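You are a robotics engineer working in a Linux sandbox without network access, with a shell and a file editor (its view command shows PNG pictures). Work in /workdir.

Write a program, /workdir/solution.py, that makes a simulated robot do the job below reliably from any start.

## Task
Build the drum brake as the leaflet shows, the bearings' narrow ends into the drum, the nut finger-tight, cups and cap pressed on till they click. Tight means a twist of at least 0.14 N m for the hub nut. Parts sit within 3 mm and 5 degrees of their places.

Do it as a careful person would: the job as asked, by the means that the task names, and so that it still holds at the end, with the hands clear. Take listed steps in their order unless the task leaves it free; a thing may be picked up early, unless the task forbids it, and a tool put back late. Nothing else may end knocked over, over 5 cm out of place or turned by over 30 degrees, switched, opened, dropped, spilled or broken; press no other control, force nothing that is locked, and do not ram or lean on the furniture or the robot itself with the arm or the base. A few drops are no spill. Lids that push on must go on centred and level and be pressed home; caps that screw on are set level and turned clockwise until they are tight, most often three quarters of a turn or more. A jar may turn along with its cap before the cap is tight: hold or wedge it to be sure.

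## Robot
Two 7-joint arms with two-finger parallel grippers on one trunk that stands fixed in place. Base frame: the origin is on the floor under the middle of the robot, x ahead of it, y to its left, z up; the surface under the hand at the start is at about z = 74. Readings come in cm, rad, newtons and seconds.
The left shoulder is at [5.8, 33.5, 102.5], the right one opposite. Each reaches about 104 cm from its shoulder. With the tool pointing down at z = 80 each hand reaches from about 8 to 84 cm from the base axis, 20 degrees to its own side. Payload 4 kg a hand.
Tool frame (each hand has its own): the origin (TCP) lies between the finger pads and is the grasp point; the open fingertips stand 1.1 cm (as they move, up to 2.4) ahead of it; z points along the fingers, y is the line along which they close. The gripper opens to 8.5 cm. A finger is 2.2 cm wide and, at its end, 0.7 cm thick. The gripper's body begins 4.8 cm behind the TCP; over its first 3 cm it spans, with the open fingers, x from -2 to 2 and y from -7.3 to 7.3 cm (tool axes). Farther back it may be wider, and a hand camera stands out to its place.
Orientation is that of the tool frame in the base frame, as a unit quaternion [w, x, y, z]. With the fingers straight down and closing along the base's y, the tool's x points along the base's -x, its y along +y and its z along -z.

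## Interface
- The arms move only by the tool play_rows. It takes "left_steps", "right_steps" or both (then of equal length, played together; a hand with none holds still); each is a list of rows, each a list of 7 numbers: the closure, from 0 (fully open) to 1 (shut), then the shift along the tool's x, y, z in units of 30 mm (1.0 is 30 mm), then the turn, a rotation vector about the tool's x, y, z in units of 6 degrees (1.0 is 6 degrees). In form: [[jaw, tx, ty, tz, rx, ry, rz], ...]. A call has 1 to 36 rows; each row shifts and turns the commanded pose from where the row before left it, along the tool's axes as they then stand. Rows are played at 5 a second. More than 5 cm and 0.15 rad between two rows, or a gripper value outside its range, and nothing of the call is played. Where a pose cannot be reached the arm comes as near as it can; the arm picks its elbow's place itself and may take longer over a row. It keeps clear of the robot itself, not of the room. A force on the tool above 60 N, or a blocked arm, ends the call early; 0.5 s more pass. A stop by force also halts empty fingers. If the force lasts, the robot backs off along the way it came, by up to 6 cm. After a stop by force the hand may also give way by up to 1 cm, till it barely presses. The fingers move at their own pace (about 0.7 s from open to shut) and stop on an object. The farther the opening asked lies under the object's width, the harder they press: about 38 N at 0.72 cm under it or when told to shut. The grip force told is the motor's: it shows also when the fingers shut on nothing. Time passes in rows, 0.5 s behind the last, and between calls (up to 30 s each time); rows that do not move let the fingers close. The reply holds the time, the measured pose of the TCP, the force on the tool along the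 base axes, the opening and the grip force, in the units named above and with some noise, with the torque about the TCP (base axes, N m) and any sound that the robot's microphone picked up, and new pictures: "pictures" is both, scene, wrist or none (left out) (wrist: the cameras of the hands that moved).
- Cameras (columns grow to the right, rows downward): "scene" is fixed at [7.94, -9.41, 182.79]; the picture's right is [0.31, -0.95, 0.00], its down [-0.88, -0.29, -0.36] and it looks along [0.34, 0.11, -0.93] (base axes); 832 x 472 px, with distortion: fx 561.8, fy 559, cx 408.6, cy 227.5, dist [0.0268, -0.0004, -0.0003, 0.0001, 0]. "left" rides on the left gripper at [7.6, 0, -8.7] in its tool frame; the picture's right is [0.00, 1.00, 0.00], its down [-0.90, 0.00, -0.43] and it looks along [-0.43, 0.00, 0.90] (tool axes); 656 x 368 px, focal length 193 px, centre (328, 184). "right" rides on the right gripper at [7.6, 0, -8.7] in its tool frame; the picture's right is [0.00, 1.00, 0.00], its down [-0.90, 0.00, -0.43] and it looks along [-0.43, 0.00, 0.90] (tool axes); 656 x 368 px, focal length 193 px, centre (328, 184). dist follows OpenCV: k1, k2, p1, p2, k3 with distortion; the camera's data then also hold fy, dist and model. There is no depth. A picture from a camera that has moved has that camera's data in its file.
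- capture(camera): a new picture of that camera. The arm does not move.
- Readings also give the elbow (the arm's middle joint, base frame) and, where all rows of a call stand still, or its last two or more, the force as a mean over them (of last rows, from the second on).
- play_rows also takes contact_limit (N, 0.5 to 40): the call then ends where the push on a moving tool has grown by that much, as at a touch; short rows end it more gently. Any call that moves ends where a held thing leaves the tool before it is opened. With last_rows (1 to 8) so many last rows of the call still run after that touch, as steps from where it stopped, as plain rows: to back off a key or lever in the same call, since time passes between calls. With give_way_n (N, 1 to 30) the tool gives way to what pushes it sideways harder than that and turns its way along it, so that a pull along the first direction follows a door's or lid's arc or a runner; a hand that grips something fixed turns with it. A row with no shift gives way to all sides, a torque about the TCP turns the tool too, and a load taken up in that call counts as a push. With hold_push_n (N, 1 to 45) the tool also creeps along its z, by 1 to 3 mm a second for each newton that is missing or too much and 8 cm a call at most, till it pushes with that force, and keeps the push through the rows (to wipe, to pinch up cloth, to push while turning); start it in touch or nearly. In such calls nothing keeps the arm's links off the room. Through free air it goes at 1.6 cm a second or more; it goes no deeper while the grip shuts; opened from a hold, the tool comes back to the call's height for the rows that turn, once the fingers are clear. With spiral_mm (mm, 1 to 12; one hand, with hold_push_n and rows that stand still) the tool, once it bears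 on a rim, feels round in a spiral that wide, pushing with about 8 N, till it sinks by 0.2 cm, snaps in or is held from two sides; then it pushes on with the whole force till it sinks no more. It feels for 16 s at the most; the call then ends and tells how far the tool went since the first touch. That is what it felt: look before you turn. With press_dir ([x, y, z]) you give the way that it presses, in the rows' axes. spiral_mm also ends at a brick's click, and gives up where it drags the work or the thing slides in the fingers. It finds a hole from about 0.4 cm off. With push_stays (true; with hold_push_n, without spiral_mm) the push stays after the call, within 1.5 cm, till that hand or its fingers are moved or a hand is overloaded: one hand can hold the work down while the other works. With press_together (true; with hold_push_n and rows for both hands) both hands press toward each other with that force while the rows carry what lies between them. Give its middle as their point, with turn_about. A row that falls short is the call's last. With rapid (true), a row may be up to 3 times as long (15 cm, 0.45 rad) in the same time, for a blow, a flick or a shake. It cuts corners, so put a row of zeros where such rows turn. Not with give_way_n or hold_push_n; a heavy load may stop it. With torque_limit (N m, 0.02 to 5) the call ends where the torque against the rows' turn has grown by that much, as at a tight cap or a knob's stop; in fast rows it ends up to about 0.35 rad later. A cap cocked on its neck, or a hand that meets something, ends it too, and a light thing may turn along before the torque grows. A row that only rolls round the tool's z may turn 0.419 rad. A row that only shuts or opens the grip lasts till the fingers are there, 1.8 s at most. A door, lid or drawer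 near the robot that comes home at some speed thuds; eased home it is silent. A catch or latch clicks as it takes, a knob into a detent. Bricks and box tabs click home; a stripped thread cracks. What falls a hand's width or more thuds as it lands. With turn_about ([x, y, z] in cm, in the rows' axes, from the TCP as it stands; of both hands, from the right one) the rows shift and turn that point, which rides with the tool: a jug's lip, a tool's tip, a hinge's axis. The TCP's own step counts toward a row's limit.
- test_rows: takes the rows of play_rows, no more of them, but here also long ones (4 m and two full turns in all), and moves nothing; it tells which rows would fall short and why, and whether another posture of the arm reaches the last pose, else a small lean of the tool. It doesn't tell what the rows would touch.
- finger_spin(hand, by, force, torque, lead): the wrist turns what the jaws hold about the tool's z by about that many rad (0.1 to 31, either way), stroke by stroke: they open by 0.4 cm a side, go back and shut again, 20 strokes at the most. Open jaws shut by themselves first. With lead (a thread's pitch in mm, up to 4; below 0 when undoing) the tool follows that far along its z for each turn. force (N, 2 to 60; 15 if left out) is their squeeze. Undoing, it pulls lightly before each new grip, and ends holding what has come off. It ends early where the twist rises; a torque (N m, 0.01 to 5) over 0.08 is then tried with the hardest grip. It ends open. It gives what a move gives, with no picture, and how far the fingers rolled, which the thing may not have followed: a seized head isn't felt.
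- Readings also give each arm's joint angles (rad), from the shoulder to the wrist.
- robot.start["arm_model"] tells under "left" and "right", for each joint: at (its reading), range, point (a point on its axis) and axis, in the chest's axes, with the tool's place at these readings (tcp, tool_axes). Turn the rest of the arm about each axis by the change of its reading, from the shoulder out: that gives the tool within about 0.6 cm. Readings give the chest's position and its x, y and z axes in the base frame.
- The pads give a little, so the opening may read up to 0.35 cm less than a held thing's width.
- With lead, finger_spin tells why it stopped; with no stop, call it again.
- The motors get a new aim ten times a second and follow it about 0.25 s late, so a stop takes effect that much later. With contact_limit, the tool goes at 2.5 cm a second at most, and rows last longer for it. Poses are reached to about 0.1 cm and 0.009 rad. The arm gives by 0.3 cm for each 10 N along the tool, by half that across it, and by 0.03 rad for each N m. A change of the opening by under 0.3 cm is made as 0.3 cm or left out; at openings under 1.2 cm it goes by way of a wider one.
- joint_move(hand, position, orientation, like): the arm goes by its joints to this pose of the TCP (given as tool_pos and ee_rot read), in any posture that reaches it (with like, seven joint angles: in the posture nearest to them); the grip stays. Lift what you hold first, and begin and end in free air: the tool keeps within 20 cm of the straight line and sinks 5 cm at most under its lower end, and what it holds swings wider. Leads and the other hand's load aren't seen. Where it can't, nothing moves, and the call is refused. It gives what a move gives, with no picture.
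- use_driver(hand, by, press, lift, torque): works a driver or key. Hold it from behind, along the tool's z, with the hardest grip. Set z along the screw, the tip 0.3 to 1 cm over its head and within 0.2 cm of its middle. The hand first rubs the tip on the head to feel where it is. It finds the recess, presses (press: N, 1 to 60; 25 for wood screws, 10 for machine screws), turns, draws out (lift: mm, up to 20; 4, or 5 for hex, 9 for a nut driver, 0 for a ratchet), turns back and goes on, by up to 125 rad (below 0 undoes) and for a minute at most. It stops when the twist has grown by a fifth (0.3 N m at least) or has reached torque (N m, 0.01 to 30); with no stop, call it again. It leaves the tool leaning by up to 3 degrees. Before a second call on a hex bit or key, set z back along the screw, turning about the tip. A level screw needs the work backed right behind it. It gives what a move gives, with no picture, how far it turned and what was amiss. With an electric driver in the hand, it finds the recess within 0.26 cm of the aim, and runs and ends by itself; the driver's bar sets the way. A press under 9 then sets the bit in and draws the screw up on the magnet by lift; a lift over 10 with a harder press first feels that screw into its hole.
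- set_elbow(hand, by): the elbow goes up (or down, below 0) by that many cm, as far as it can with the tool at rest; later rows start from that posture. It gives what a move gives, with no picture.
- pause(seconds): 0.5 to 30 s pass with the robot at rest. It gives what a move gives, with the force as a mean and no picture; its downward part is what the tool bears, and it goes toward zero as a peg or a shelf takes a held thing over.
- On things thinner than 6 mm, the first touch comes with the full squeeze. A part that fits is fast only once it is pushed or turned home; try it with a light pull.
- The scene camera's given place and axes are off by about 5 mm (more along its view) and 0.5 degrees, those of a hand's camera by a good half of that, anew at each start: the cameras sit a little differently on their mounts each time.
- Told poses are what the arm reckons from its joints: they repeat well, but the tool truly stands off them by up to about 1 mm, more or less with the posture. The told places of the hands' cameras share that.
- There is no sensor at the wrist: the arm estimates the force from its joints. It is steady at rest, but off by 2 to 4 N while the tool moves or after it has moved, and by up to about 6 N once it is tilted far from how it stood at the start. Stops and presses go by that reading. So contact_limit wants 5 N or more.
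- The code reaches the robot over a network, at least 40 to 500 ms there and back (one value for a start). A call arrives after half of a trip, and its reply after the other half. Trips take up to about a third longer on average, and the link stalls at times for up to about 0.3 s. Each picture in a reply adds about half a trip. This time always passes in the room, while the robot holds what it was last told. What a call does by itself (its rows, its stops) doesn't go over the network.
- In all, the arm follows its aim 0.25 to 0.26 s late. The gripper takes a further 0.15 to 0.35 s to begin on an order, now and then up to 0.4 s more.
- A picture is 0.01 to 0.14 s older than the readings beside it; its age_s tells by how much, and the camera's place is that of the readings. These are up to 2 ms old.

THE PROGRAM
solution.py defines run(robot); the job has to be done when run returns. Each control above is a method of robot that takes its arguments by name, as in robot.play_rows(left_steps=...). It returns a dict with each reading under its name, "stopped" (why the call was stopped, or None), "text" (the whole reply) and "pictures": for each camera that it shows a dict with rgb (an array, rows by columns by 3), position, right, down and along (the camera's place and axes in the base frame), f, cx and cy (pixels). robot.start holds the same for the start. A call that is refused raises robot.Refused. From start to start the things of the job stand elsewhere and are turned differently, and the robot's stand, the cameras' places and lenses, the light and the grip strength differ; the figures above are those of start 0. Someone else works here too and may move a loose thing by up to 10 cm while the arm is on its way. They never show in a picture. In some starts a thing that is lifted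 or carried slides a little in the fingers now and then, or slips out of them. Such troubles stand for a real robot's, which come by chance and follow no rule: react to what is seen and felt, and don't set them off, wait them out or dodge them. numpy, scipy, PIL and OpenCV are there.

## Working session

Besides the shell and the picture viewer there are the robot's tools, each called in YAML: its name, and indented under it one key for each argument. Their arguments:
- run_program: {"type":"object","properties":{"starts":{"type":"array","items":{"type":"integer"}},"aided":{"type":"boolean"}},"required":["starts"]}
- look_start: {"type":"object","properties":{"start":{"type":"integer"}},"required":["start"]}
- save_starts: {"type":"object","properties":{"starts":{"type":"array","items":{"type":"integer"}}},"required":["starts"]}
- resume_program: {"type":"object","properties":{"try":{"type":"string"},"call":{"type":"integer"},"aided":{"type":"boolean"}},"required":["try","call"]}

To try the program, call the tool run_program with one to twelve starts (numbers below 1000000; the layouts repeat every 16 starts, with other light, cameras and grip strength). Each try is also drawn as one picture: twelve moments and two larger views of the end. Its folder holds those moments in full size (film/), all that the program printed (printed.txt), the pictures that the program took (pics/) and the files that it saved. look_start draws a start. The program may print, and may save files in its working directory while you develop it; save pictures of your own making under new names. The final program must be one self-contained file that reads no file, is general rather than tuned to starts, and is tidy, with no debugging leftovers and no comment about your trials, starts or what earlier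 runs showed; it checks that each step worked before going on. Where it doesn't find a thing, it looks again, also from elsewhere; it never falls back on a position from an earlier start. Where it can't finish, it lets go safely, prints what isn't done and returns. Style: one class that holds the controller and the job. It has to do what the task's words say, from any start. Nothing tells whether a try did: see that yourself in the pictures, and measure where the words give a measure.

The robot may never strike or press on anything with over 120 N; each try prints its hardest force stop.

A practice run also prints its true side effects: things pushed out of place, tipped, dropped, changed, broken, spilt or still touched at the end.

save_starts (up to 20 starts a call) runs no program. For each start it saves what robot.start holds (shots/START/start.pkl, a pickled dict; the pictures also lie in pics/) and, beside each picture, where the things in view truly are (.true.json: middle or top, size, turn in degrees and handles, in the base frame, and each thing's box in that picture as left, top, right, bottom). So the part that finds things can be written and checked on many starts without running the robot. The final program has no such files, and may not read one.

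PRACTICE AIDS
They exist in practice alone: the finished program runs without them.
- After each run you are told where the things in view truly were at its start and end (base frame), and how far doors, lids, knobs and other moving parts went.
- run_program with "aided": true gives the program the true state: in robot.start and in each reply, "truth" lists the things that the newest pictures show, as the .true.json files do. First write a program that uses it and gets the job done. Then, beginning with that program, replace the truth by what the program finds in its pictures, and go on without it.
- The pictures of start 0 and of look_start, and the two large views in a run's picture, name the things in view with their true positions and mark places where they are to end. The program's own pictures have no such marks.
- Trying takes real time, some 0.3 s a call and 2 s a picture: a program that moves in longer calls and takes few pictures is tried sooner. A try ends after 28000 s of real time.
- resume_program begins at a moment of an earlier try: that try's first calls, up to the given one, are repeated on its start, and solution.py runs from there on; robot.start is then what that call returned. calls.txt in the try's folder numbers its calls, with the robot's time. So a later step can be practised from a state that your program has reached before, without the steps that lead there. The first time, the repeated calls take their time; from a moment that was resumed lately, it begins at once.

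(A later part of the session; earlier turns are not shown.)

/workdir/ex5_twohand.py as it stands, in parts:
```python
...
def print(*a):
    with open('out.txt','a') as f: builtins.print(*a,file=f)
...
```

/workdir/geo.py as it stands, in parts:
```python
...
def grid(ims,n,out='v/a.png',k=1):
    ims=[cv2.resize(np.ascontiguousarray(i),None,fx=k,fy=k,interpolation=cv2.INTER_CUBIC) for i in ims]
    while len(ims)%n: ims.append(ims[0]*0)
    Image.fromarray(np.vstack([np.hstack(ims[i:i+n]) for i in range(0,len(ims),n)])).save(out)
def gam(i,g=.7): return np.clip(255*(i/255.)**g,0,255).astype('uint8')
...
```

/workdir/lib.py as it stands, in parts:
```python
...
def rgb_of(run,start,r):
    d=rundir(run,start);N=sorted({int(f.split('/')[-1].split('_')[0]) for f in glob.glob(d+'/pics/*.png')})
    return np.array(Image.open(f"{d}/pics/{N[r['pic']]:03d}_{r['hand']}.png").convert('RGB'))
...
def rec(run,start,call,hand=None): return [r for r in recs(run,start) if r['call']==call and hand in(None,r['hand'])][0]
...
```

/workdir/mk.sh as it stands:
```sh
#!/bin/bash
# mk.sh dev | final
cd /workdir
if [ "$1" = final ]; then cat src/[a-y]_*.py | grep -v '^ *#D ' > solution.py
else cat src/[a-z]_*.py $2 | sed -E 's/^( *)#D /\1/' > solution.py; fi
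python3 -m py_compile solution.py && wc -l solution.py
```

```bash
cd /workdir; cat > sh.py <<'E'
import sys,re,glob
# sh.py run start [regex] [from call] [to call]
f=glob.glob(f'runs/{int(sys.argv[1]):03d}_start{sys.argv[2]}/out.txt')[0]
pat=sys.argv[3] if len(sys.argv)>3 else '.';a=int(sys.argv[4]) if len(sys.argv)>4 else 0;b=int(sys.argv[5]) if len(sys.argv)>5 else 9999
for l in open(f):
    m=re.match(r'c(\d+) p(\d+) t(\d+) +(.*)',l)
    if not m: print(l,end='');continue
    if a<=int(m[1])<=b and re.search(pat,m[4]):
        s=re.sub(r'(?<![\d.])-?0\.00(?!\d)','0',m[4]);s=re.sub(r'(?<![\d.])0\.','.',s).replace(', ',' ');print(m[1],s)
E
python3 sh.py 14 3
```

```text
3 plate .58 [54.25 3.25 79.00 0 0 0]
13 calibrated left .76 [7.97 -.22 -9.23 -19.99 -19.97 87.98] [54.01 3.05 79.05 0 0 .09]
24 calibrated right .76 [7.68 0 -8.43 -20.14 -19.98 88.61] [53.98 3.05 79.08 0 0 .01]
24 STEP wheel cylinder 0
33 SURVEY missing []
34 grasp cost 1.03 yaw -148.28
36 inspect .67 [41.36 -19.80 32.22] moved [-.05 .01 .50] TRUE [41.4 -19.8] foot 74.0 yaw -58.0 tilt 0
36 grasp cost 0 yaw -147.78
39 down .67 [0 0 .01 0 0 -.26]
41 gripped F[.30 .20 .70] gap 5.32
43 hold .61 [.03 0 0 .24 -.38 .09] at [41.11 -20.27 75.03] F[-.40 .20 -1.10] gap 5.32 TRUE [41.1 -20.3] foot 75.0 yaw -58.0 tilt 0
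45 hold .63 [.02 -.01 .01 -.11 0 -.10] at [60.37 3.04 80.82] F[0 -1.70 -.20] gap 5.32 TRUE [60.4 3.0] foot 80.7 yaw -90.0 tilt 0
45 plate .66 [.05 -.01 0 0 0 -.02]
46 aligned [-.03 .01 .85 .02 -.26 .04]
47 lowered [.01 .03 .01 .24 .08 -.08] F[-.50 -1.90 2.10] gap 5.32
48 in TRUE [60.4 3.1] foot 79.0 yaw -90.0 tilt 0
52 RESULT .66 [.09 .03 .01 -.25 -1.59 .10] TRUE [60.4 3.1] foot 79.0 yaw -90.0 tilt 0
52 STEP shoe 0
53 grasp cost .29 yaw 16.17
55 inspect .81 [52.33 34.58 15.70] moved [-.03 -.01 -.48] TRUE [52.6 33.4] foot 74.0 yaw 106.0 tilt 0
55 grasp cost .01 yaw 15.70
58 down .81 [.01 .02 -.01 0 0 -.20]
60 gripped F[-2.10 -1.50 -.40] gap .76
62 hold .79 [-.03 .04 0 -.05 -.07 .25] at [52.34 35.21 74.98] F[-.70 -1.20 -2.80] gap .76 TRUE [52.6 34.0] foot 74.9 yaw 106.0 tilt 0
64 hold .78 [-.01 0 0 .02 .17 .02] at [53.93 10.08 82.39] F[-1.40 -.40 -2.40] gap .76 TRUE [53.9 8.8] foot 82.3 yaw 90.0 tilt 0
64 plate .70 [-.03 .06 -.03 0 0 -.03]
65 aligned [-.09 -.02 2.51 -.03 -.02 -.14]
66 lowered [-.03 -.02 .91 -.14 -.02 -.03] F[-.60 -.40 0] gap .76
67 in TRUE [53.9 8.9] foot 79.9 yaw 90.0 tilt 0
71 RESULT .82 [.07 -.04 .01 .41 -.35 -.44] TRUE [54.0 8.8] foot 79.0 yaw 90.0 tilt 0
71 STEP shoe 0
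71 grasp cost .07 yaw -7.11
73 inspect .79 [65.00 22.24 -7.59] moved [-.02 -.01 -.48] TRUE [64.8 21.0] foot 74.0 yaw 83.0 tilt 0
73 grasp cost 0 yaw -7.59
76 down .77 [.01 .01 -.01 0 0 -.06]
78 gripped F[-2.40 .20 -.20] gap .76
80 hold .75 [0 .01 0 .26 -.24 -.30] at [65.36 22.75 75.02] F[-.50 -1.00 -3.80] gap .76 TRUE [65.2 21.5] foot 75.0 yaw 82.0 tilt 0
82 hold .59 [.08 .02 -.02 .63 -1.12 -2.02] at [53.94 -3.96 82.33] F[-.80 -.40 -3.00] gap .76 TRUE [53.8 -2.8] foot 81.6 yaw -92.0 tilt 1
82 plate .70 [.03 -.04 -.01 0 0 -.02]
83 aligned [-.01 .03 2.52 .10 .01 .16]
84 lowered [-.06 -.03 .93 .21 .01 .16] F[1.00 .20 -.40] gap .76
85 in TRUE [53.9 -2.8] foot 79.1 yaw -90.0 tilt 2
89 RESULT .84 [.06 .06 0 -.23 .06 .18] TRUE [53.9 -2.8] foot 79.0 yaw -89.0 tilt 0
89 STEP hold-down spring 0
90 grasp cost .05 yaw -50.00
92 inspect .74 [31.91 -5.55 40.00] moved [-.06 .06 0] TRUE [31.9 -5.6] foot 74.0 yaw -88.0 tilt 0
92 grasp cost 0 yaw -50.00
95 down .77 [-.01 .02 0 0 0 0]
97 gripped F[.10 -1.30 .20] gap 1.32
99 hold .53 [.05 -.01 0 -.23 -.03 0] at [31.37 -5.68 75.05] F[-.10 -.70 .20] gap 1.32 TRUE [31.4 -5.7] foot 75.0 yaw -87.0 tilt 0
101 hold .64 [-.01 -.02 0 -.12 -.06 0] at [53.99 10.03 83.59] F[.30 -.50 .70] gap 1.32 TRUE [54.0 10.0] foot 83.6 yaw -127.0 tilt 0
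101 plate .65 [-.01 .04 -.05 0 0 .02]
102 aligned [.01 .01 2.16 -.19 .27 .02]
103 lowered [.02 .03 .04 .22 -.13 .02] F[-.80 -1.30 3.00] gap 1.32
104 in TRUE [54.0 10.1] foot 80.7 yaw -127.0 tilt 0
108 RESULT .70 [-.04 .02 -.07 -.37 .06 0] TRUE [54.0 10.1] foot 80.7 yaw -127.0 tilt 0
108 STEP hold-down spring 0
109 grasp cost .05 yaw 40.00
111 inspect .03 [36.80 2.04 -50.00] moved [.93 .05 0] TRUE [32.9 -2.5] foot 74.0 yaw -88.0 tilt 0
111 SETBACK it is no longer where it was
111 STEP hold-down spring 1
122 SURVEY missing [hold-down spring]
131 SURVEY missing []
131 grasp cost 0 yaw 120.00
133 inspect .68 [32.87 -2.45 30.00] moved [.06 .06 0] TRUE [32.9 -2.5] foot 74.0 yaw -88.0 tilt 0
133 grasp cost 0 yaw 120.00
136 down .70 [0 -.02 0 0 0 0]
138 gripped F[-.80 -1.60 -.70] gap 1.36
140 hold .61 [.04 .02 0 -.01 .03 0] at [32.34 -2.57 75.07] F[-.80 -1.30 -.60] gap 1.36 TRUE [32.3 -2.6] foot 75.0 yaw -88.0 tilt 0
142 hold .54 [-.01 -.02 0 .12 -.05 0] at [53.99 -3.98 83.69] F[-2.10 -1.10 .20] gap 1.36 TRUE [54.0 -4.0] foot 83.6 yaw -118.0 tilt 0
142 plate .66 [.02 -.07 -.03 0 0 .01]
143 aligned [-.05 .03 2.21 .24 -.36 -.26]
144 lowered [.02 -.01 .10 -.16 .05 -.26] F[-1.60 -1.50 1.20] gap 1.36
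145 in TRUE [54.0 -4.0] foot 80.7 yaw -119.0 tilt 0
149 RESULT .57 [.02 -.03 .02 1.04 .62 0] TRUE [54.0 -4.0] foot 80.7 yaw -119.0 tilt 0
149 STEP spring cup 0
150 grasp cost .05 yaw -50.00
152 inspect .82 [39.30 -13.57 40.00] moved [.05 .01 0] TRUE [39.3 -13.6] foot 74.0 yaw -93.0 tilt 0
152 grasp cost 0 yaw -50.00
155 down .82 [-.02 0 0 0 0 0]
157 gripped F[-.20 -.70 .40] gap 1.8
159 hold .69 [.03 -.02 0 0 .02 0] at [38.90 -14.00 75.04] F[.40 -.60 0] gap 1.8 TRUE [38.9 -14.0] foot 75.0 yaw -93.0 tilt 0
161 hold .79 [0 0 .01 -.25 0 0] at [53.97 10.03 83.78] F[.10 -.80 .80] gap 1.8 TRUE [54.0 10.1] foot 83.8 yaw -132.0 tilt 0
161 plate .64 [.01 .05 -.04 0 0 -.01]
162 aligned [-.03 -.06 1.19 -.02 .28 -.11]
163 lowered [-.02 -.07 .28 -.02 -.21 -.27] F[.40 -2.20 2.10] gap 1.8
164 in TRUE [54.0 10.1] foot 82.0 yaw -133.0 tilt 0
171 touch .17 F[-.10 -1.60 4.90] gap .56
172 press .16 F[-.70 -1.40 9.90] gap .56
173 press .15 F[-2.30 -3.10 15.30] gap .56
174 press .14 F[-3.80 -4.70 20.80] gap .56
175 >> [heard: snap]
175 press .01 F[-3.90 -4.60 24.90] gap .0
176 press 0 F[-5.50 -6.40 30.70] gap .0
177 press 0 F[-6.40 -8.40 36.10] gap .0
178 press 0 F[-7.80 -10.00 41.40] gap .0
179 press -.01 F[-9.60 -11.60 47.10] gap .0
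180 >> [stopped in row 9 (right hand): the held thing left the tool; the commanded pose is now the measured one]
181 RESULT .44 [-.01 0 .15 -.16 .06 0] TRUE [54.0 10.0] foot 81.9 yaw -132.0 tilt 0
181 STEP spring cup 0
181 grasp cost .20 yaw -110.00
183 inspect .83 [43.86 -7.31 -20.00] moved [-.04 .04 0] TRUE [43.9 -7.3] foot 74.0 yaw -66.0 tilt 0
183 grasp cost 0 yaw -110.00
186 down .84 [.02 .03 0 0 0 0]
188 gripped F[.40 -1.30 1.20] gap 1.8
190 hold .80 [.03 0 0 -.19 -.01 0] at [43.50 -7.71 75.06] F[.70 -.90 .10] gap 1.8 TRUE [43.5 -7.7] foot 75.0 yaw -66.0 tilt 0
192 hold .69 [0 0 0 -.19 0 0] at [53.96 -3.90 83.72] F[.10 -1.90 .80] gap 1.8 TRUE [54.0 -3.9] foot 83.7 yaw -46.0 tilt 0
192 plate .79 [.01 -.02 -.06 0 0 0]
193 aligned [-.08 .04 1.08 -.13 -.12 .03]
194 lowered [-.02 .04 .31 -.05 -.20 .03] F[-.50 -1.70 4.20] gap 1.8
195 in TRUE [54.0 -3.9] foot 82.0 yaw -46.0 tilt 0
202 touch .15 F[.40 -.80 1.70] gap .52
203 press .14 F[-.90 -1.80 7.40] gap .52
204 press .13 F[-2.90 -3.20 14.20] gap .52
205 press .11 F[-4.00 -5.40 20.90] gap .6
206 >> [heard: snap]
206 press .01 F[-5.60 -5.10 24.90] gap .0
207 press .01 F[-7.20 -6.50 31.40] gap .0
208 press .01 F[-8.60 -7.50 35.70] gap .0
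209 press .01 F[-10.50 -8.90 42.50] gap .0
210 press 0 F[-12.30 -10.40 48.70] gap .0
211 >> [stopped in row 9 (right hand): the held thing left the tool; the commanded pose is now the measured one]
212 RESULT .48 [-.01 -.02 .13 .14 .01 0] TRUE [54.0 -4.0] foot 81.9 yaw -47.0 tilt 0
212 STEP strut 0
213 grasp cost .51 yaw 95.62
215 inspect .71 [34.95 24.70 5.61] moved [-.03 -.03 -.01] TRUE [35.0 24.7] foot 74.0 yaw -84.0 tilt 0
215 grasp cost 0 yaw 95.61
218 down .67 [0 -.04 -.01 0 0 -.07]
220 gripped F[-1.30 -.90 -1.30] gap .88
222 hold .66 [0 0 0 .17 -.52 -.17] at [34.56 25.14 75.04] F[-.70 -1.30 -2.80] gap .88 TRUE [34.6 25.1] foot 75.0 yaw -85.0 tilt 0
224 hold .67 [.02 0 .01 -.11 -.20 -.16] at [58.16 3.14 82.92] F[-1.20 -1.00 -1.30] gap .88 TRUE [58.1 3.1] foot 82.9 yaw -90.0 tilt 0
224 plate .76 [.01 -.01 -.04 0 0 -.03]
225 aligned [.04 .03 1.53 -.01 -.16 -.02]
226 lowered [.08 .05 .19 -.09 -.08 -.02] F[-2.20 .20 3.20] gap .88
227 in TRUE [58.1 3.1] foot 80.7 yaw -90.0 tilt 0
231 RESULT .73 [.11 .05 .18 .39 -.25 -.05] TRUE [58.1 3.1] foot 80.7 yaw -90.0 tilt 0
231 STEP return spring 0
231 grasp cost .07 yaw 82.67
233 inspect .68 [39.59 16.05 -7.35] moved [.02 -.05 -.02] TRUE [39.6 16.0] foot 74.0 yaw -97.0 tilt 0
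233 grasp cost 0 yaw 82.65
236 down .68 [-.01 -.04 -.03 0 0 -.03]
238 gripped F[-.70 .20 -1.60] gap 1.2
240 hold .70 [.02 .01 0 .07 .02 -.30] at [39.14 16.46 75.07] F[-1.40 -.50 -1.10] gap 1.2 TRUE [39.1 16.4] foot 75.0 yaw -98.0 tilt 0
242 hold .69 [0 0 .02 -.11 .02 .11] at [49.96 3.07 82.92] F[-1.80 -.20 -.20] gap 1.2 TRUE [50.0 3.1] foot 82.8 yaw -90.0 tilt 0
242 plate .76 [-.03 -.02 -.03 0 0 -.06]
243 aligned [.04 .02 1.52 .11 .35 .12]
244 lowered [.03 .01 .34 -.13 -.05 .19] F[-1.10 .20 -.50] gap 1.2
245 in TRUE [50.0 3.0] foot 80.9 yaw -90.0 tilt 0
249 RESULT .70 [.02 .01 .18 -.21 -.68 .17] TRUE [50.0 3.0] foot 80.7 yaw -90.0 tilt 0
249 STEP large bearing 0
250 grasp cost .05 yaw -50.00
252 inspect .67 [41.32 -28.52 -50.00] moved [-.04 .07 0] TRUE [41.3 -28.5] foot 74.0 yaw -103.0 tilt 0
252 grasp cost 0 yaw -50.00
255 down .68 [.03 0 0 0 0 0]
257 gripped F[.10 -1.00 1.80] gap 4.4
259 hold .13 [0 .02 0 -.01 .59 0] at [41.12 -29.04 74.98] F[.10 -.10 -.60] gap 4.04 TRUE [41.0 -29.0] foot 74.2 yaw -95.0 tilt 0
259 SETBACK it has shifted in the fingers
259 STEP large bearing 1
275 SURVEY missing []
276 grasp cost .05 yaw -40.00
278 inspect .67 [41.21 -28.51 -40.00] moved [-.03 -.03 0] TRUE [41.2 -28.5] foot 74.0 yaw -95.0 tilt 0
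278 grasp cost 0 yaw -40.00
281 down .66 [.01 .01 0 0 0 0]
283 gripped F[.50 -.80 .50] gap 4.44
285 hold .68 [-.09 .04 0 .31 -.43 0] at [40.87 -28.94 74.99] F[.90 -1.70 -.80] gap 4.44 TRUE [40.9 -29.0] foot 74.9 yaw -94.0 tilt 0
287 hold .69 [-.01 0 .01 0 -.04 0] at [53.90 3.08 89.51] F[.30 -1.30 -.60] gap 4.44 TRUE [53.9 3.1] foot 89.4 yaw -54.0 tilt 0
287 plate .76 [-.05 -.01 -.02 0 0 .01]
288 aligned [-.04 .06 8.40 -.10 .23 .20]
289 lowered [0 -.01 1.13 .01 -.12 .08] F[1.00 -.90 .20] gap 4.44
290 in TRUE [54.0 3.0] foot 81.2 yaw -53.0 tilt 2
297 touch .97 F[.70 -1.00 .10] gap 2.76
298 press .94 F[-.40 -1.90 5.20] gap 2.76
299 press .93 F[-1.60 -3.20 11.10] gap 2.8
300 press .72 F[-1.00 -2.40 13.70] gap 2.8
301 press .51 F[-1.90 -3.00 16.60] gap 2.84
302 press .16 F[-2.80 -3.10 17.10] gap 2.84
303 press -.06 F[-4.20 -3.10 19.90] gap 2.84
304 press -.07 F[-5.60 -4.10 25.80] gap 2.88
305 press -.04 F[-8.60 -6.30 33.10] gap 2.6
306 press -.05 F[-8.90 -7.90 38.40] gap 2.6
307 press -.05 F[-11.40 -8.80 44.30] gap 2.64
308 press -.54 F[-10.70 -8.80 45.00] gap 4.28
309 >> [stopped in row 4 (right hand): the held thing left the tool; the commanded pose is now the measured one]
310 RESULT .55 [0 -.03 0 -.17 -.07 0] TRUE [54.0 3.0] foot 80.2 yaw -53.0 tilt 0
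310 STEP drum 0
312 inspect .83 [62.21 -20.53 5.02] moved [-.04 .01 -.24] TRUE [62.2 -20.5] foot 74.0 yaw -85.0 tilt 0
315 inspect .67 [62.26 -20.47 5.40] moved [.05 .06 .38] TRUE [62.2 -20.5] foot 74.0 yaw -85.0 tilt 0
321 gripped F[-2.20 -1.70 -.80] gap 1.12
323 gripped F[-1.30 -1.70 1.40] gap 1.12
324 drum [.70 .80] [.01 .01 -.02 .19 .08 .09] at [8.23 -23.58 -5.05 .08 .13 5.10] [[-2.60 -1.60 -.50] [-1.40 -1.80 1.30]] TRUE [62.2 -20.5] foot 74.0 yaw -85.0 tilt 0
326 drum [.71 .76] [.04 .01 -.05 -.19 -.19 -.17] at [8.57 -24.49 -2.11 -.14 -.17 4.53] [[.50 -1.30 -14.10] [-.80 .90 -11.60]] TRUE [62.5 -21.5] foot 76.8 yaw -85.0 tilt 0
328 drum [.70 .73] [-.02 .04 -.01 .23 .14 -.07] at [8.53 -24.47 10.97 .07 .24 4.86] [[-.80 -2.80 -14.90] [.20 -.70 -12.10]] TRUE [62.5 -21.4] foot 90.0 yaw -85.0 tilt 0
330 drum [.67 .75] [-.02 .03 .03 .24 .78 -.63] at [-.04 0 10.89 .33 .76 -.35] [[-2.10 -2.70 -12.70] [2.00 -.60 -12.30]] TRUE [54.0 3.0] foot 89.8 yaw -90.0 tilt 1
332 drum [.65 .74] [.04 .01 -.04 -.09 -.24 .09] at [-.01 -.03 9.82 -.38 -.10 0] [[-2.30 -2.90 -13.00] [3.20 -.90 -12.20]] TRUE [54.0 3.0] foot 88.8 yaw -90.0 tilt 1
334 drum [.67 .68] [.03 -.03 -.05 -.46 -.27 -.01] at [.14 -.01 3.95 -.51 -.75 -.01] [[-1.20 -2.00 -14.00] [1.20 -.40 -11.30]] TRUE [54.1 3.0] foot 82.8 yaw -90.0 tilt 1
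336 drum [.66 .67] [.03 -.05 -.05 -.30 -.45 .04] at [.04 0 3.60 -.06 -.27 .03] [[-.70 -2.00 -14.60] [1.20 -.70 -11.30]] TRUE [54.0 3.0] foot 82.6 yaw -90.0 tilt 0
338 drum [.61 .61] [-.03 0 .03 .16 .25 -.03] at [0 -.02 .21 .04 .14 .01] [[-2.10 -1.50 -11.40] [2.40 -.30 -9.70]] TRUE [54.0 3.0] foot 79.3 yaw -90.0 tilt 0
344 RESULT .81 [-.01 -.05 -.08 .07 .24 -.16] TRUE [54.0 3.0] foot 79.3 yaw -90.0 tilt 0
344 STEP small bearing 0
344 grasp cost .04 yaw 140.00
346 inspect .74 [34.20 -26.47 140.00] moved [.06 .01 0] TRUE [34.2 -26.5] foot 74.0 yaw -90.0 tilt 0
346 grasp cost 0 yaw 140.00
349 down .79 [.01 .01 .02 0 0 0]
351 gripped F[1.30 -.10 1.50] gap 3.88
353 hold .76 [.02 -.02 0 -.32 -.54 0] at [33.83 -26.91 74.97] F[.80 .10 -1.10] gap 3.88 TRUE [33.9 -26.9] foot 74.9 yaw -90.0 tilt 0
355 hold .56 [-.01 0 0 -.12 -.09 0] at [54.06 2.96 89.50] F[-.10 -.20 -.70] gap 3.88 TRUE [54.1 2.9] foot 89.4 yaw 130.0 tilt 1
355 plate .64 [.02 .02 .01 0 0 0]
356 aligned [.07 -.09 3.98 -.02 -.04 .21]
357 lowered [.08 -.05 3.14 -.02 -.04 .21] F[-.30 -.30 2.00] gap 3.88
358 in TRUE [54.1 3.0] foot 87.8 yaw 130.0 tilt 1
365 touch 3.13 F[.30 -.90 2.30] gap 1.84
366 press 3.13 F[-.60 -1.60 7.30] gap 1.84
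367 press 3.06 F[-2.10 -3.10 12.70] gap 1.88
368 press 2.87 F[-3.60 -2.90 15.20] gap 1.88
369 press 2.49 F[-2.50 -2.30 14.90] gap 1.84
370 press 2.12 F[-3.80 -3.60 15.20] gap 1.88
371 press 1.70 F[-4.10 -3.80 15.10] gap 1.88
372 press 1.32 F[-4.20 -3.70 15.20] gap 1.88
373 press 1.18 F[-5.20 -4.70 18.90] gap 1.88
374 press .58 F[-4.80 -4.00 16.80] gap 1.88
375 press .13 F[-5.20 -4.20 16.40] gap 1.88
376 press -.10 F[-6.00 -4.80 19.30] gap 1.88
377 press -.10 F[-7.00 -5.80 24.00] gap 1.92
378 press -.11 F[-8.30 -7.00 30.00] gap 1.96
379 press -.11 F[-8.20 -7.00 35.40] gap 1.96
380 press -.21 F[-9.00 -7.60 42.70] gap 2.88
381 >> [stopped in row 2 (right hand): the held thing left the tool; the commanded pose is now the measured one]
381 press -.05 F[-2.70 -5.20 7.20] gap 1.56
382 press -.07 F[-2.60 -3.60 10.30] gap 1.96
383 press -.07 F[-4.00 -4.80 16.30] gap 1.96
385 RESULT .55 [.05 0 -.03 -.39 .16 0] TRUE [54.0 3.0] foot 84.6 yaw 130.0 tilt 0
385 STEP washer 0
385 grasp cost .66 yaw -65.90
387 inspect .79 [50.66 -34.98 -155.63] moved [-.04 -.01 -89.73] TRUE [50.7 -35.0] foot 75.2 yaw -66.0 tilt 0
387 grasp cost 0 yaw -65.63
390 down .87 [-.02 0 -.01 0 0 0]
392 gripped F[-.30 -.70 1.00] gap 3.44
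394 hold .76 [.03 0 0 .02 -.24 0] at [50.57 -35.57 76.23] F[-.10 -.20 .80] gap 3.44 TRUE [50.6 -35.6] foot 76.2 yaw -66.0 tilt 0
396 hold .65 [0 0 0 .09 .05 0] at [54.07 3.05 89.60] F[-.80 .20 .70] gap 3.4 TRUE [54.1 3.0] foot 89.5 yaw .0 tilt 0
396 plate .58 [-.03 -.03 -.01 0 0 0]
397 aligned [.10 .02 2.66 .29 .05 -.23]
398 lowered [.04 -.03 .29 .29 .05 -.23] F[1.50 -.20 2.00] gap 3.4
399 in TRUE [54.0 3.0] foot 86.2 yaw .0 tilt 0
403 RESULT .69 [-.02 -.04 -.02 .43 -.18 0] TRUE [54.0 3.0] foot 85.9 yaw .0 tilt 0
403 STEP nut 0
403 grasp cost .26 yaw -25.72
405 inspect .80 [37.12 -34.51 -26.44] moved [-.06 -.04 -.72] TRUE [37.2 -34.5] foot 74.0 yaw -117.0 tilt 0
405 grasp cost .01 yaw -26.44
408 down .85 [-.01 .01 0 0 0 -.65]
410 gripped F[0 -.10 1.20] gap 2.4
412 hold .83 [.02 -.05 0 -.17 -.07 .73] at [36.87 -35.04 75.09] F[.70 .20 -.10] gap 2.4 TRUE [36.9 -35.1] foot 75.0 yaw -116.0 tilt 0
414 hold .53 [-.01 0 0 -.10 -.04 -.04] at [54.06 3.03 89.37] F[.70 .10 1.40] gap 2.4 TRUE [54.1 3.0] foot 89.3 yaw -90.0 tilt 1
414 plate .47 [-.02 -.01 0 0 0 0]
415 aligned [.02 -.08 2.39 -.01 .45 -.16]
416 lowered [.01 -.03 .96 .11 -.36 -.16] F[-2.00 -1.50 4.90] gap 2.4
417 in TRUE [54.0 3.0] foot 87.2 yaw -90.0 tilt 0
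418 >> [fingers rolled: 17.977 strokes: 6]
418 spun [-.01 .03 10.35] F[-.30 .50 0] gap 3.72
419 >> [fingers rolled: 12.741 strokes: 5]
419 spun [-.04 -.05 10.17] F[.90 -.10 .90] gap 3.6
420 >> [fingers rolled: 6.946 strokes: 5 stopped: the twist at the wrist rose to the torque asked for]
420 spun [.02 .05 9.96] F[.90 .10 .80] gap 3.64
424 RESULT .80 [0 -.02 .02 -.30 .36 -.42] TRUE [54.0 3.0] foot 86.3 yaw -90.0 tilt 0
424 STEP cap 0
424 grasp cost .01 yaw -120.00
426 inspect .48 [67.76 -37.34 -30.00] moved [-.08 .04 0] TRUE [67.8 -37.4] foot 74.0 yaw -83.0 tilt 0
426 grasp cost 0 yaw -120.00
429 down .65 [.03 0 -.02 0 0 0]
431 gripped F[1.70 .20 2.50] gap 5.44
433 hold .73 [-.02 .02 -.02 -.06 .20 0] at [67.90 -37.86 74.98] F[.50 -.10 .10] gap 5.44 TRUE [67.9 -37.9] foot 74.9 yaw -83.0 tilt 0
435 hold .78 [.01 0 0 0 -.23 0] at [54.00 3.04 89.45] F[.30 -.60 .50] gap 5.44 TRUE [54.0 3.0] foot 89.4 yaw -53.0 tilt 0
435 plate .48 [0 .02 0 0 0 0]
436 aligned [.02 -.05 3.43 -.29 -.02 -.01]
437 lowered [.05 -.01 .07 -.21 -.10 -.01] F[-.90 -.60 4.50] gap 5.44
438 in TRUE [54.0 3.0] foot 85.3 yaw -53.0 tilt 0
445 touch .02 F[-.90 -1.30 5.30] gap 1.0
446 press 0 F[-1.40 -1.30 10.70] gap 1.0
447 >> [heard: snap]
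447 press -.11 F[-3.20 -3.10 15.10] gap 1.0
448 press -.12 F[-4.60 -4.50 20.80] gap 1.04
449 press -.13 F[-5.80 -5.60 26.50] gap 1.08
450 press -.13 F[-7.20 -6.90 32.30] gap 1.08
451 press -.14 F[-8.20 -8.90 38.80] gap 1.12
452 press -.18 F[-6.70 -5.50 40.00] gap .88
453 press -.18 F[-8.10 -7.60 45.80] gap .92
454 >> [stopped in row 9 (right hand): the held thing left the tool; the commanded pose is now the measured one]
455 RESULT .62 [.01 -.04 -.06 .03 .05 0] TRUE [54.0 3.0] foot 85.2 yaw -53.0 tilt 0
456 END cpu 45.51
```

```bash
cd /workdir
python3 sh.py 14 1 . 85; echo; python3 sh.py 14 2 'SET|RES|>>|SURV|spiral|lowered|drum \[|touch'
```

```text
86 down .84 [-.01 -.02 .01 0 0 -.02]
88 gripped F[1.30 -.80 1.30] gap .76
90 hold .83 [0 -.01 .01 -.30 0 .04] at [50.02 20.40 74.89] F[1.20 0 -1.30] gap .76 TRUE [50.6 19.3] foot 74.9 yaw 121.0 tilt 0
92 hold .80 [.01 0 .01 .19 .10 -.14] at [54.02 10.14 82.29] F[1.30 -1.50 -.80] gap .76 TRUE [54.0 8.8] foot 82.3 yaw 91.0 tilt 0
92 plate .71 [-.02 .05 -.01 0 0 -.03]
93 aligned [-.01 0 2.57 -.19 -.11 .15]
94 lowered [-.01 .04 .91 -.19 -.11 .26] F[.90 .60 .60] gap .76
95 in TRUE [53.9 8.9] foot 79.9 yaw 91.0 tilt 0
99 RESULT .86 [-.08 .11 0 .16 .02 .47] TRUE [53.9 8.9] foot 79.0 yaw 90.0 tilt 0
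99 STEP shoe 0
99 grasp cost .08 yaw -7.87
101 inspect .80 [67.86 33.18 -12.42] moved [.50 -.08 -4.55] TRUE [67.6 31.9] foot 74.0 yaw 78.0 tilt 0
101 grasp cost .04 yaw -12.42
104 down .76 [.03 -.01 0 0 0 -.11]
106 gripped F[-.20 -.70 1.00] gap .76
108 hold .78 [-.01 -.01 0 .23 -.07 .45] at [68.07 33.74 74.89] F[.70 .90 -1.40] gap .76 TRUE [67.9 32.4] foot 75.0 yaw 78.0 tilt 0
110 hold .72 [-.01 -.01 .01 -.10 .42 .03] at [54.08 -3.96 82.17] F[2.00 .40 -1.20] gap .76 TRUE [54.0 -2.9] foot 82.2 yaw -90.0 tilt 0
110 plate .70 [.03 -.02 -.01 0 0 .02]
111 aligned [-.11 -.08 2.48 .10 -.31 .32]
112 lowered [-.02 .03 1.01 -.13 -.08 .09] F[1.00 1.60 .70] gap .76
113 in TRUE [54.1 -2.9] foot 79.9 yaw -90.0 tilt 0
117 RESULT .83 [-.01 -.07 .05 -.01 -.15 -.17] TRUE [54.0 -2.7] foot 79.0 yaw -90.0 tilt 0
117 STEP hold-down spring 0
117 grasp cost 0 yaw -180.00
119 inspect .05 [39.38 17.62 90.00] moved [.28 .66 0] TRUE [44.3 13.5] foot 74.0 yaw -60.0 tilt 0
119 SETBACK it is no longer where it was
119 STEP hold-down spring 1
130 SURVEY missing []
131 grasp cost .65 yaw -20.00
133 inspect .66 [44.25 13.63 -110.00] moved [.04 -.04 0] TRUE [44.3 13.5] foot 74.0 yaw -60.0 tilt 0
133 grasp cost 0 yaw -20.00
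136 down .61 [-.06 0 0 0 0 0]
138 gripped F[1.10 .50 .50] gap 1.36
140 hold .38 [.06 -.01 0 .15 .19 0] at [43.88 14.02 74.95] F[1.70 .40 .20] gap 1.36 TRUE [43.9 13.9] foot 75.0 yaw -60.0 tilt 0
142 hold .53 [.04 .03 0 .09 -.02 0] at [53.98 10.14 83.68] F[1.10 1.90 1.20] gap 1.36 TRUE [54.0 10.1] foot 83.7 yaw 50.0 tilt 0
142 plate .74 [-.01 .01 0 0 0 -.07]
143 aligned [-.03 -.03 2.22 -.17 .09 .23]
144 lowered [-.01 -.07 .12 -.09 .17 .15] F[.50 .90 3.10] gap 1.36
145 in TRUE [54.0 10.0] foot 80.7 yaw 51.0 tilt 0
149 RESULT .72 [-.03 -.01 .06 .12 .22 0] TRUE [54.0 10.0] foot 80.7 yaw 51.0 tilt 0
149 STEP hold-down spring 0
149 grasp cost 1.70 yaw 160.00
151 inspect .56 [42.61 7.82 70.00] moved [.03 -.01 0] TRUE [42.6 7.7] foot 74.0 yaw -122.0 tilt 0
151 grasp cost 1.00 yaw 160.00
154 down 0 [0 0 0 0 0 0]
154 SETBACK it is not between the fingers
154 STEP hold-down spring 1
165 SURVEY missing []
166 grasp cost 2.15 yaw 160.00
168 inspect .49 [42.70 7.75 70.00] moved [.05 -.06 0] TRUE [42.6 7.7] foot 74.0 yaw -122.0 tilt 0
168 grasp cost 1.00 yaw 160.00
171 down 0 [0 0 0 0 0 0]
171 SETBACK it is not between the fingers
171 STEP hold-down spring 2
182 SURVEY missing []
183 grasp cost 2.15 yaw 160.00
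185 inspect .46 [42.52 7.76 70.00] moved [0 .07 0] TRUE [42.6 7.7] foot 74.0 yaw -122.0 tilt 0
185 grasp cost 1.00 yaw 160.00
188 down 0 [0 0 0 0 0 0]
188 SETBACK it is not between the fingers
188 STEP hold-down spring 3
199 SURVEY missing []
200 grasp cost 2.15 yaw 160.00
202 inspect .49 [42.58 7.78 70.00] moved [.04 -.01 0] TRUE [42.6 7.7] foot 74.0 yaw -122.0 tilt 0
202 grasp cost 1.00 yaw 160.00
205 down 0 [0 0 0 0 0 0]
205 SETBACK it is not between the fingers
205 END cpu 49.98

33 SURVEY missing []
47 lowered [-.01 -.06 -.03 .06 -.26 -.03] F[-1.50 -2.30 -.30] gap 5.31
52 RESULT .52 [-.05 -.06 -.10 .29 .38 .11] TRUE [60.4 3.0] foot 79.0 yaw 90.0 tilt 0
66 lowered [.01 -.01 .94 -.26 -.13 .21] F[1.10 -.30 -2.60] gap .77
71 RESULT .86 [.02 -.01 .01 -.10 -.17 -.23] TRUE [54.0 8.8] foot 79.0 yaw 90.0 tilt 0
84 lowered [.04 -.02 .97 .07 -.28 -.09] F[.80 .70 -.30] gap .77
89 RESULT .83 [.02 .06 .02 -.19 .05 -.28] TRUE [54.0 -2.9] foot 79.0 yaw -90.0 tilt 0
102 lowered [-.01 .04 .06 .13 .01 .14] F[.50 .40 2.60] gap 1.31
107 RESULT .75 [.01 .01 .10 -.41 .14 0] TRUE [54.0 10.0] foot 80.7 yaw 55.0 tilt 0
120 lowered [.02 .04 -.02 .02 .15 -.17] F[1.90 -.40 .60] gap 1.31
125 RESULT .56 [-.04 -.06 -.03 1.10 .51 0] TRUE [54.0 -4.1] foot 80.7 yaw -125.0 tilt 0
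138 lowered [.01 -.06 .27 .10 0 .06] F[-.20 .10 2.90] gap 1.76
146 touch .26 F[.60 .10 1.60] gap .26
149 >> [heard: snap]
156 RESULT .61 [0 .02 .14 -.15 .05 0] TRUE [54.0 10.0] foot 81.9 yaw -114.0 tilt 0
169 lowered [.03 .06 .26 .11 -.05 .12] F[-.70 -.60 4.20] gap 1.66
177 touch .26 F[.10 -.20 .90] gap .58
180 >> [heard: snap]
187 RESULT .58 [.02 .02 .17 -.11 .21 0] TRUE [54.0 -4.0] foot 81.9 yaw -23.0 tilt 0
200 lowered [.03 .01 .21 -.19 -.08 .26] F[.50 -.60 1.90] gap .9
205 RESULT .72 [.04 -.04 .18 .02 -1.52 -.11] TRUE [58.1 3.0] foot 80.7 yaw -90.0 tilt 0
215 >> [stopped in row 5 (left hand): the held thing left the tool; the commanded pose is now the measured one]
215 SETBACK it slipped out of the fingers
226 SURVEY missing []
237 >> [heard: thud stopped in row 10 (left hand): the held thing left the tool; the commanded pose is now the measured one]
237 SETBACK it slipped out of the fingers
248 SURVEY missing []
262 lowered [.13 -.03 .31 -.08 -.44 -.03] F[-2.10 .20 -.80] gap 1.22
267 RESULT .66 [.12 -.01 .20 -.11 -.03 -.15] TRUE [50.0 3.0] foot 80.7 yaw -90.0 tilt 0
278 >> [stopped in row 4 (right hand): the held thing left the tool; the commanded pose is now the measured one]
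278 SETBACK it slipped out of the fingers
289 SURVEY missing []
303 lowered [.03 -.01 1.96 .03 -.13 -.21] F[.80 -.10 2.00] gap 4.06
311 touch 1.60 F[-.50 -1.90 3.60] gap 2.85
323 >> [stopped in row 8 (right hand): the held thing left the tool; the commanded pose is now the measured one]
324 RESULT .49 [0 -.03 .30 .58 .72 0] TRUE [54.0 3.0] foot 80.5 yaw -18.0 tilt 1
338 drum [.71 .68] [-.02 0 .05 .10 -.08 .23] at [.29 -19.97 -4.99 .09 -.08 -5.63] [[1.90 .50 .70] [-1.70 -.60 .90]] TRUE [54.3 -17.0] foot 74.0 yaw -96.0 tilt 0
340 drum [.70 .69] [.08 -.04 -.16 -1.00 -.84 -.29] at [.42 -20.85 -2.28 -.86 -.66 -5.92] [[2.90 -.50 -13.30] [-1.40 1.00 -11.80]] TRUE [54.4 -17.8] foot 76.4 yaw -96.0 tilt 1
342 drum [.68 .77] [.02 0 -.07 -.21 -.21 -.21] at [.34 -20.79 11.03 -.35 -.29 -6.28] [[.50 -1.50 -13.90] [-.90 -.60 -14.00]] TRUE [54.3 -17.7] foot 89.9 yaw -96.0 tilt 1
344 drum [.68 .72] [.05 0 -.06 -.11 -.23 -.32] at [.04 -.01 11.01 .08 -.02 -.20] [[3.00 -2.70 -13.40] [0 -.50 -8.70]] TRUE [54.0 3.0] foot 90.0 yaw -90.0 tilt 0
346 drum [.68 .73] [-.01 .02 .03 .22 .19 .14] at [-.02 -.02 9.87 .09 .26 -.06] [[-1.20 1.40 -12.00] [0 0 -10.40]] TRUE [54.0 3.0] foot 88.8 yaw -90.0 tilt 0
348 drum [.69 .70] [-.02 0 -.04 -.14 .04 -.26] at [0 -.03 3.85 -.18 -.02 -.22] [[.60 -2.00 -12.80] [-.80 -.70 -10.00]] TRUE [54.0 3.0] foot 82.8 yaw -90.0 tilt 0
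350 drum [.68 .67] [.06 -.02 -.01 -.09 -.19 .05] at [.06 -.01 3.62 -.16 -.25 -.02] [[1.40 -.20 -13.00] [-1.40 -.60 -9.00]] TRUE [54.0 3.0] foot 82.5 yaw -90.0 tilt 0
352 drum [.65 .64] [-.06 .02 .03 .18 .38 -.15] at [.02 .06 .55 .35 0 .03] [[-1.10 .70 -11.90] [2.50 -2.00 -10.40]] TRUE [54.0 3.1] foot 79.5 yaw -90.0 tilt 0
358 RESULT .72 [-.03 .06 0 .05 1.77 -.32] TRUE [54.0 3.1] foot 79.0 yaw -90.0 tilt 2
371 lowered [.07 .01 3.20 0 -.17 -.11] F[-.80 -.10 1.00] gap 3.9
379 touch 3.22 F[.50 -.70 3.40] gap 1.89
396 >> [stopped in row 9 (right hand): the held thing left the tool; the commanded pose is now the measured one]
397 RESULT .18 [-.03 -.02 -.03 -.04 -.59 0] TRUE [54.0 3.0] foot 84.6 yaw 125.0 tilt 0
412 lowered [.11 -.01 .27 .05 -.08 -.30] F[.60 -.70 3.40] gap 3.39
417 RESULT .43 [-.12 -.02 .13 .08 -.90 0] TRUE [54.0 3.0] foot 85.9 yaw .0 tilt 0
430 lowered [-.01 -.01 .95 .07 .29 .26] F[2.00 -1.60 6.50] gap 2.4
432 >> [fingers rolled: 17.977 strokes: 6]
433 >> [fingers rolled: 12.741 strokes: 5]
434 >> [fingers rolled: 6.946 strokes: 5 stopped: the twist at the wrist rose to the torque asked for]
438 RESULT .72 [.01 -.03 .09 -.55 1.03 -1.21] TRUE [54.0 3.0] foot 86.3 yaw -90.0 tilt 0
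451 lowered [.04 .07 .11 -.15 -.37 -.08] F[-.90 -2.40 3.10] gap 5.44
459 touch .07 F[1.20 -2.40 4.10] gap .96
461 >> [heard: snap]
468 >> [stopped in row 9 (right hand): the held thing left the tool; the commanded pose is now the measured one]
469 RESULT .60 [-.02 .06 .03 .06 .25 0] TRUE [54.0 3.1] foot 85.2 yaw -81.0 tilt 0
```

```bash
cd /workdir && python3 sh.py 14 2 '^(?!grasp|STEP|plate)' 206 324; cat > vw.py <<'E'
from lib import *
# vw.py run start call[,hand]... : crops round the TCP
ims=[]
for a in sys.argv[1:]:
    run,st,c,*h=a.split(',');r=rec(int(run),int(st),int(c),{'l':'left','r':'right'}[h[0]] if h else None)
    ims.append(gam(rgb_of(int(run),int(st),r))[120:330,203:453])
grid(ims,min(3,len(ims)),k=2)
E
python3 vw.py 14,1,151 14,1,154 14,2,299 14,2,304 14,2,324 14,2,397
```

```text
207 inspect .63 [39.20 29.75 12.41] moved [-.04 .02 -.27] TRUE [39.2 29.7] foot 74.0 yaw -78.0 tilt 0
210 down .64 [.02 -.02 .01 0 0 .01]
212 gripped F[.20 .50 .10] gap 1.22
214 hold .64 [-.03 -.01 -.01 .11 .04 -.13] at [38.81 30.24 74.97] F[1.50 .10 -1.20] gap 1.22 TRUE [38.8 30.2] foot 75.0 yaw -78.0 tilt 0
215 >> [stopped in row 5 (left hand): the held thing left the tool; the commanded pose is now the measured one]
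215 SETBACK it slipped out of the fingers
226 SURVEY missing []
229 inspect .67 [38.62 31.93 1.92] moved [-.05 .01 -.11] TRUE [38.6 31.9] foot 74.0 yaw -88.0 tilt 0
232 down .66 [-.01 -.01 -.04 0 0 .04]
234 gripped F[.80 -.80 .10] gap 1.22
236 hold .61 [-.02 -.01 -.01 -.14 -.04 .09] at [38.31 32.49 75.04] F[.80 -1.70 -1.80] gap 1.22 TRUE [38.4 32.5] foot 75.0 yaw -88.0 tilt 0
237 >> [heard: thud stopped in row 10 (left hand): the held thing left the tool; the commanded pose is now the measured one]
237 SETBACK it slipped out of the fingers
248 SURVEY missing []
251 inspect .68 [43.25 19.21 .53] moved [-.06 -.04 .02] TRUE [43.3 19.2] foot 74.0 yaw -89.0 tilt 0
254 down .68 [.04 -.03 -.02 0 0 -.04]
256 gripped F[.60 -.40 1.70] gap 1.22
258 hold .65 [.01 0 0 -.10 -.05 -.09] at [42.96 19.62 75.01] F[2.10 .30 .10] gap 1.22 TRUE [43.0 19.6] foot 75.0 yaw -90.0 tilt 0
260 hold .68 [0 -.01 0 .02 -.07 .05] at [49.79 3.04 82.91] F[2.50 -.10 -.30] gap 1.22 TRUE [49.8 3.0] foot 82.9 yaw -90.0 tilt 0
261 aligned [-.13 0 1.48 -.08 -.44 -.03]
262 lowered [.13 -.03 .31 -.08 -.44 -.03] F[-2.10 .20 -.80] gap 1.22
263 in TRUE [50.0 3.0] foot 80.8 yaw -90.0 tilt 0
267 RESULT .66 [.12 -.01 .20 -.11 -.03 -.15] TRUE [50.0 3.0] foot 80.7 yaw -90.0 tilt 0
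270 inspect .68 [38.46 -21.52 -50.00] moved [.02 .08 0] TRUE [38.4 -21.5] foot 74.0 yaw -60.0 tilt 0
273 down .67 [0 0 -.01 0 0 0]
275 gripped F[-1.30 -1.10 6.60] gap 4.29
277 hold .70 [0 .01 0 .14 .19 0] at [38.15 -21.99 74.92] F[.20 -.50 .40] gap 4.29 TRUE [38.1 -22.0] foot 74.9 yaw -55.0 tilt 0
278 >> [stopped in row 4 (right hand): the held thing left the tool; the commanded pose is now the measured one]
278 SETBACK it slipped out of the fingers
289 SURVEY missing []
292 inspect .70 [38.33 -21.96 -50.00] moved [-.01 -.06 0] TRUE [38.3 -21.9] foot 74.0 yaw -55.0 tilt 0
295 down .64 [0 .01 .01 0 0 0]
297 gripped F[-.70 -2.90 2.10] gap 4.42
299 hold .69 [-.28 .04 -.04 .19 1.52 0] at [37.86 -22.20 74.81] F[.70 -1.30 -1.50] gap 4.13 TRUE [38.0 -22.4] foot 74.4 yaw -65.0 tilt 0
301 hold .55 [-.05 .05 -.02 -.17 .76 0] at [53.96 3.05 89.41] F[-.70 -2.40 1.00] gap 4.13 TRUE [54.2 3.0] foot 89.0 yaw -15.0 tilt 1
302 aligned [.02 -.07 8.48 .03 -.13 -.21]
303 lowered [.03 -.01 1.96 .03 -.13 -.21] F[.80 -.10 2.00] gap 4.06
304 in TRUE [54.2 2.9] foot 81.3 yaw -15.0 tilt 8
311 touch 1.60 F[-.50 -1.90 3.60] gap 2.85
312 press 1.58 F[-1.50 -2.50 8.10] gap 2.85
313 press 1.55 F[-1.50 -2.40 7.70] gap 2.88
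314 press 1.50 F[-4.10 -3.70 17.90] gap 2.88
315 press 1.52 F[-3.30 -4.60 23.80] gap 2.53
316 press 1.52 F[-4.80 -5.90 28.30] gap 2.53
317 press 1.49 F[-5.80 -6.90 33.70] gap 2.56
318 press 1.35 F[-6.60 -6.20 37.40] gap 2.59
319 press .48 F[-6.50 -5.20 32.00] gap 2.53
320 press .47 F[-8.00 -6.10 37.00] gap 2.56
321 press .44 F[-9.80 -7.90 42.80] gap 2.59
322 press .38 F[-10.90 -8.20 47.00] gap 2.59
323 >> [stopped in row 8 (right hand): the held thing left the tool; the commanded pose is now the measured one]
324 RESULT .49 [0 -.03 .30 .58 .72 0] TRUE [54.0 3.0] foot 80.5 yaw -18.0 tilt 1
```

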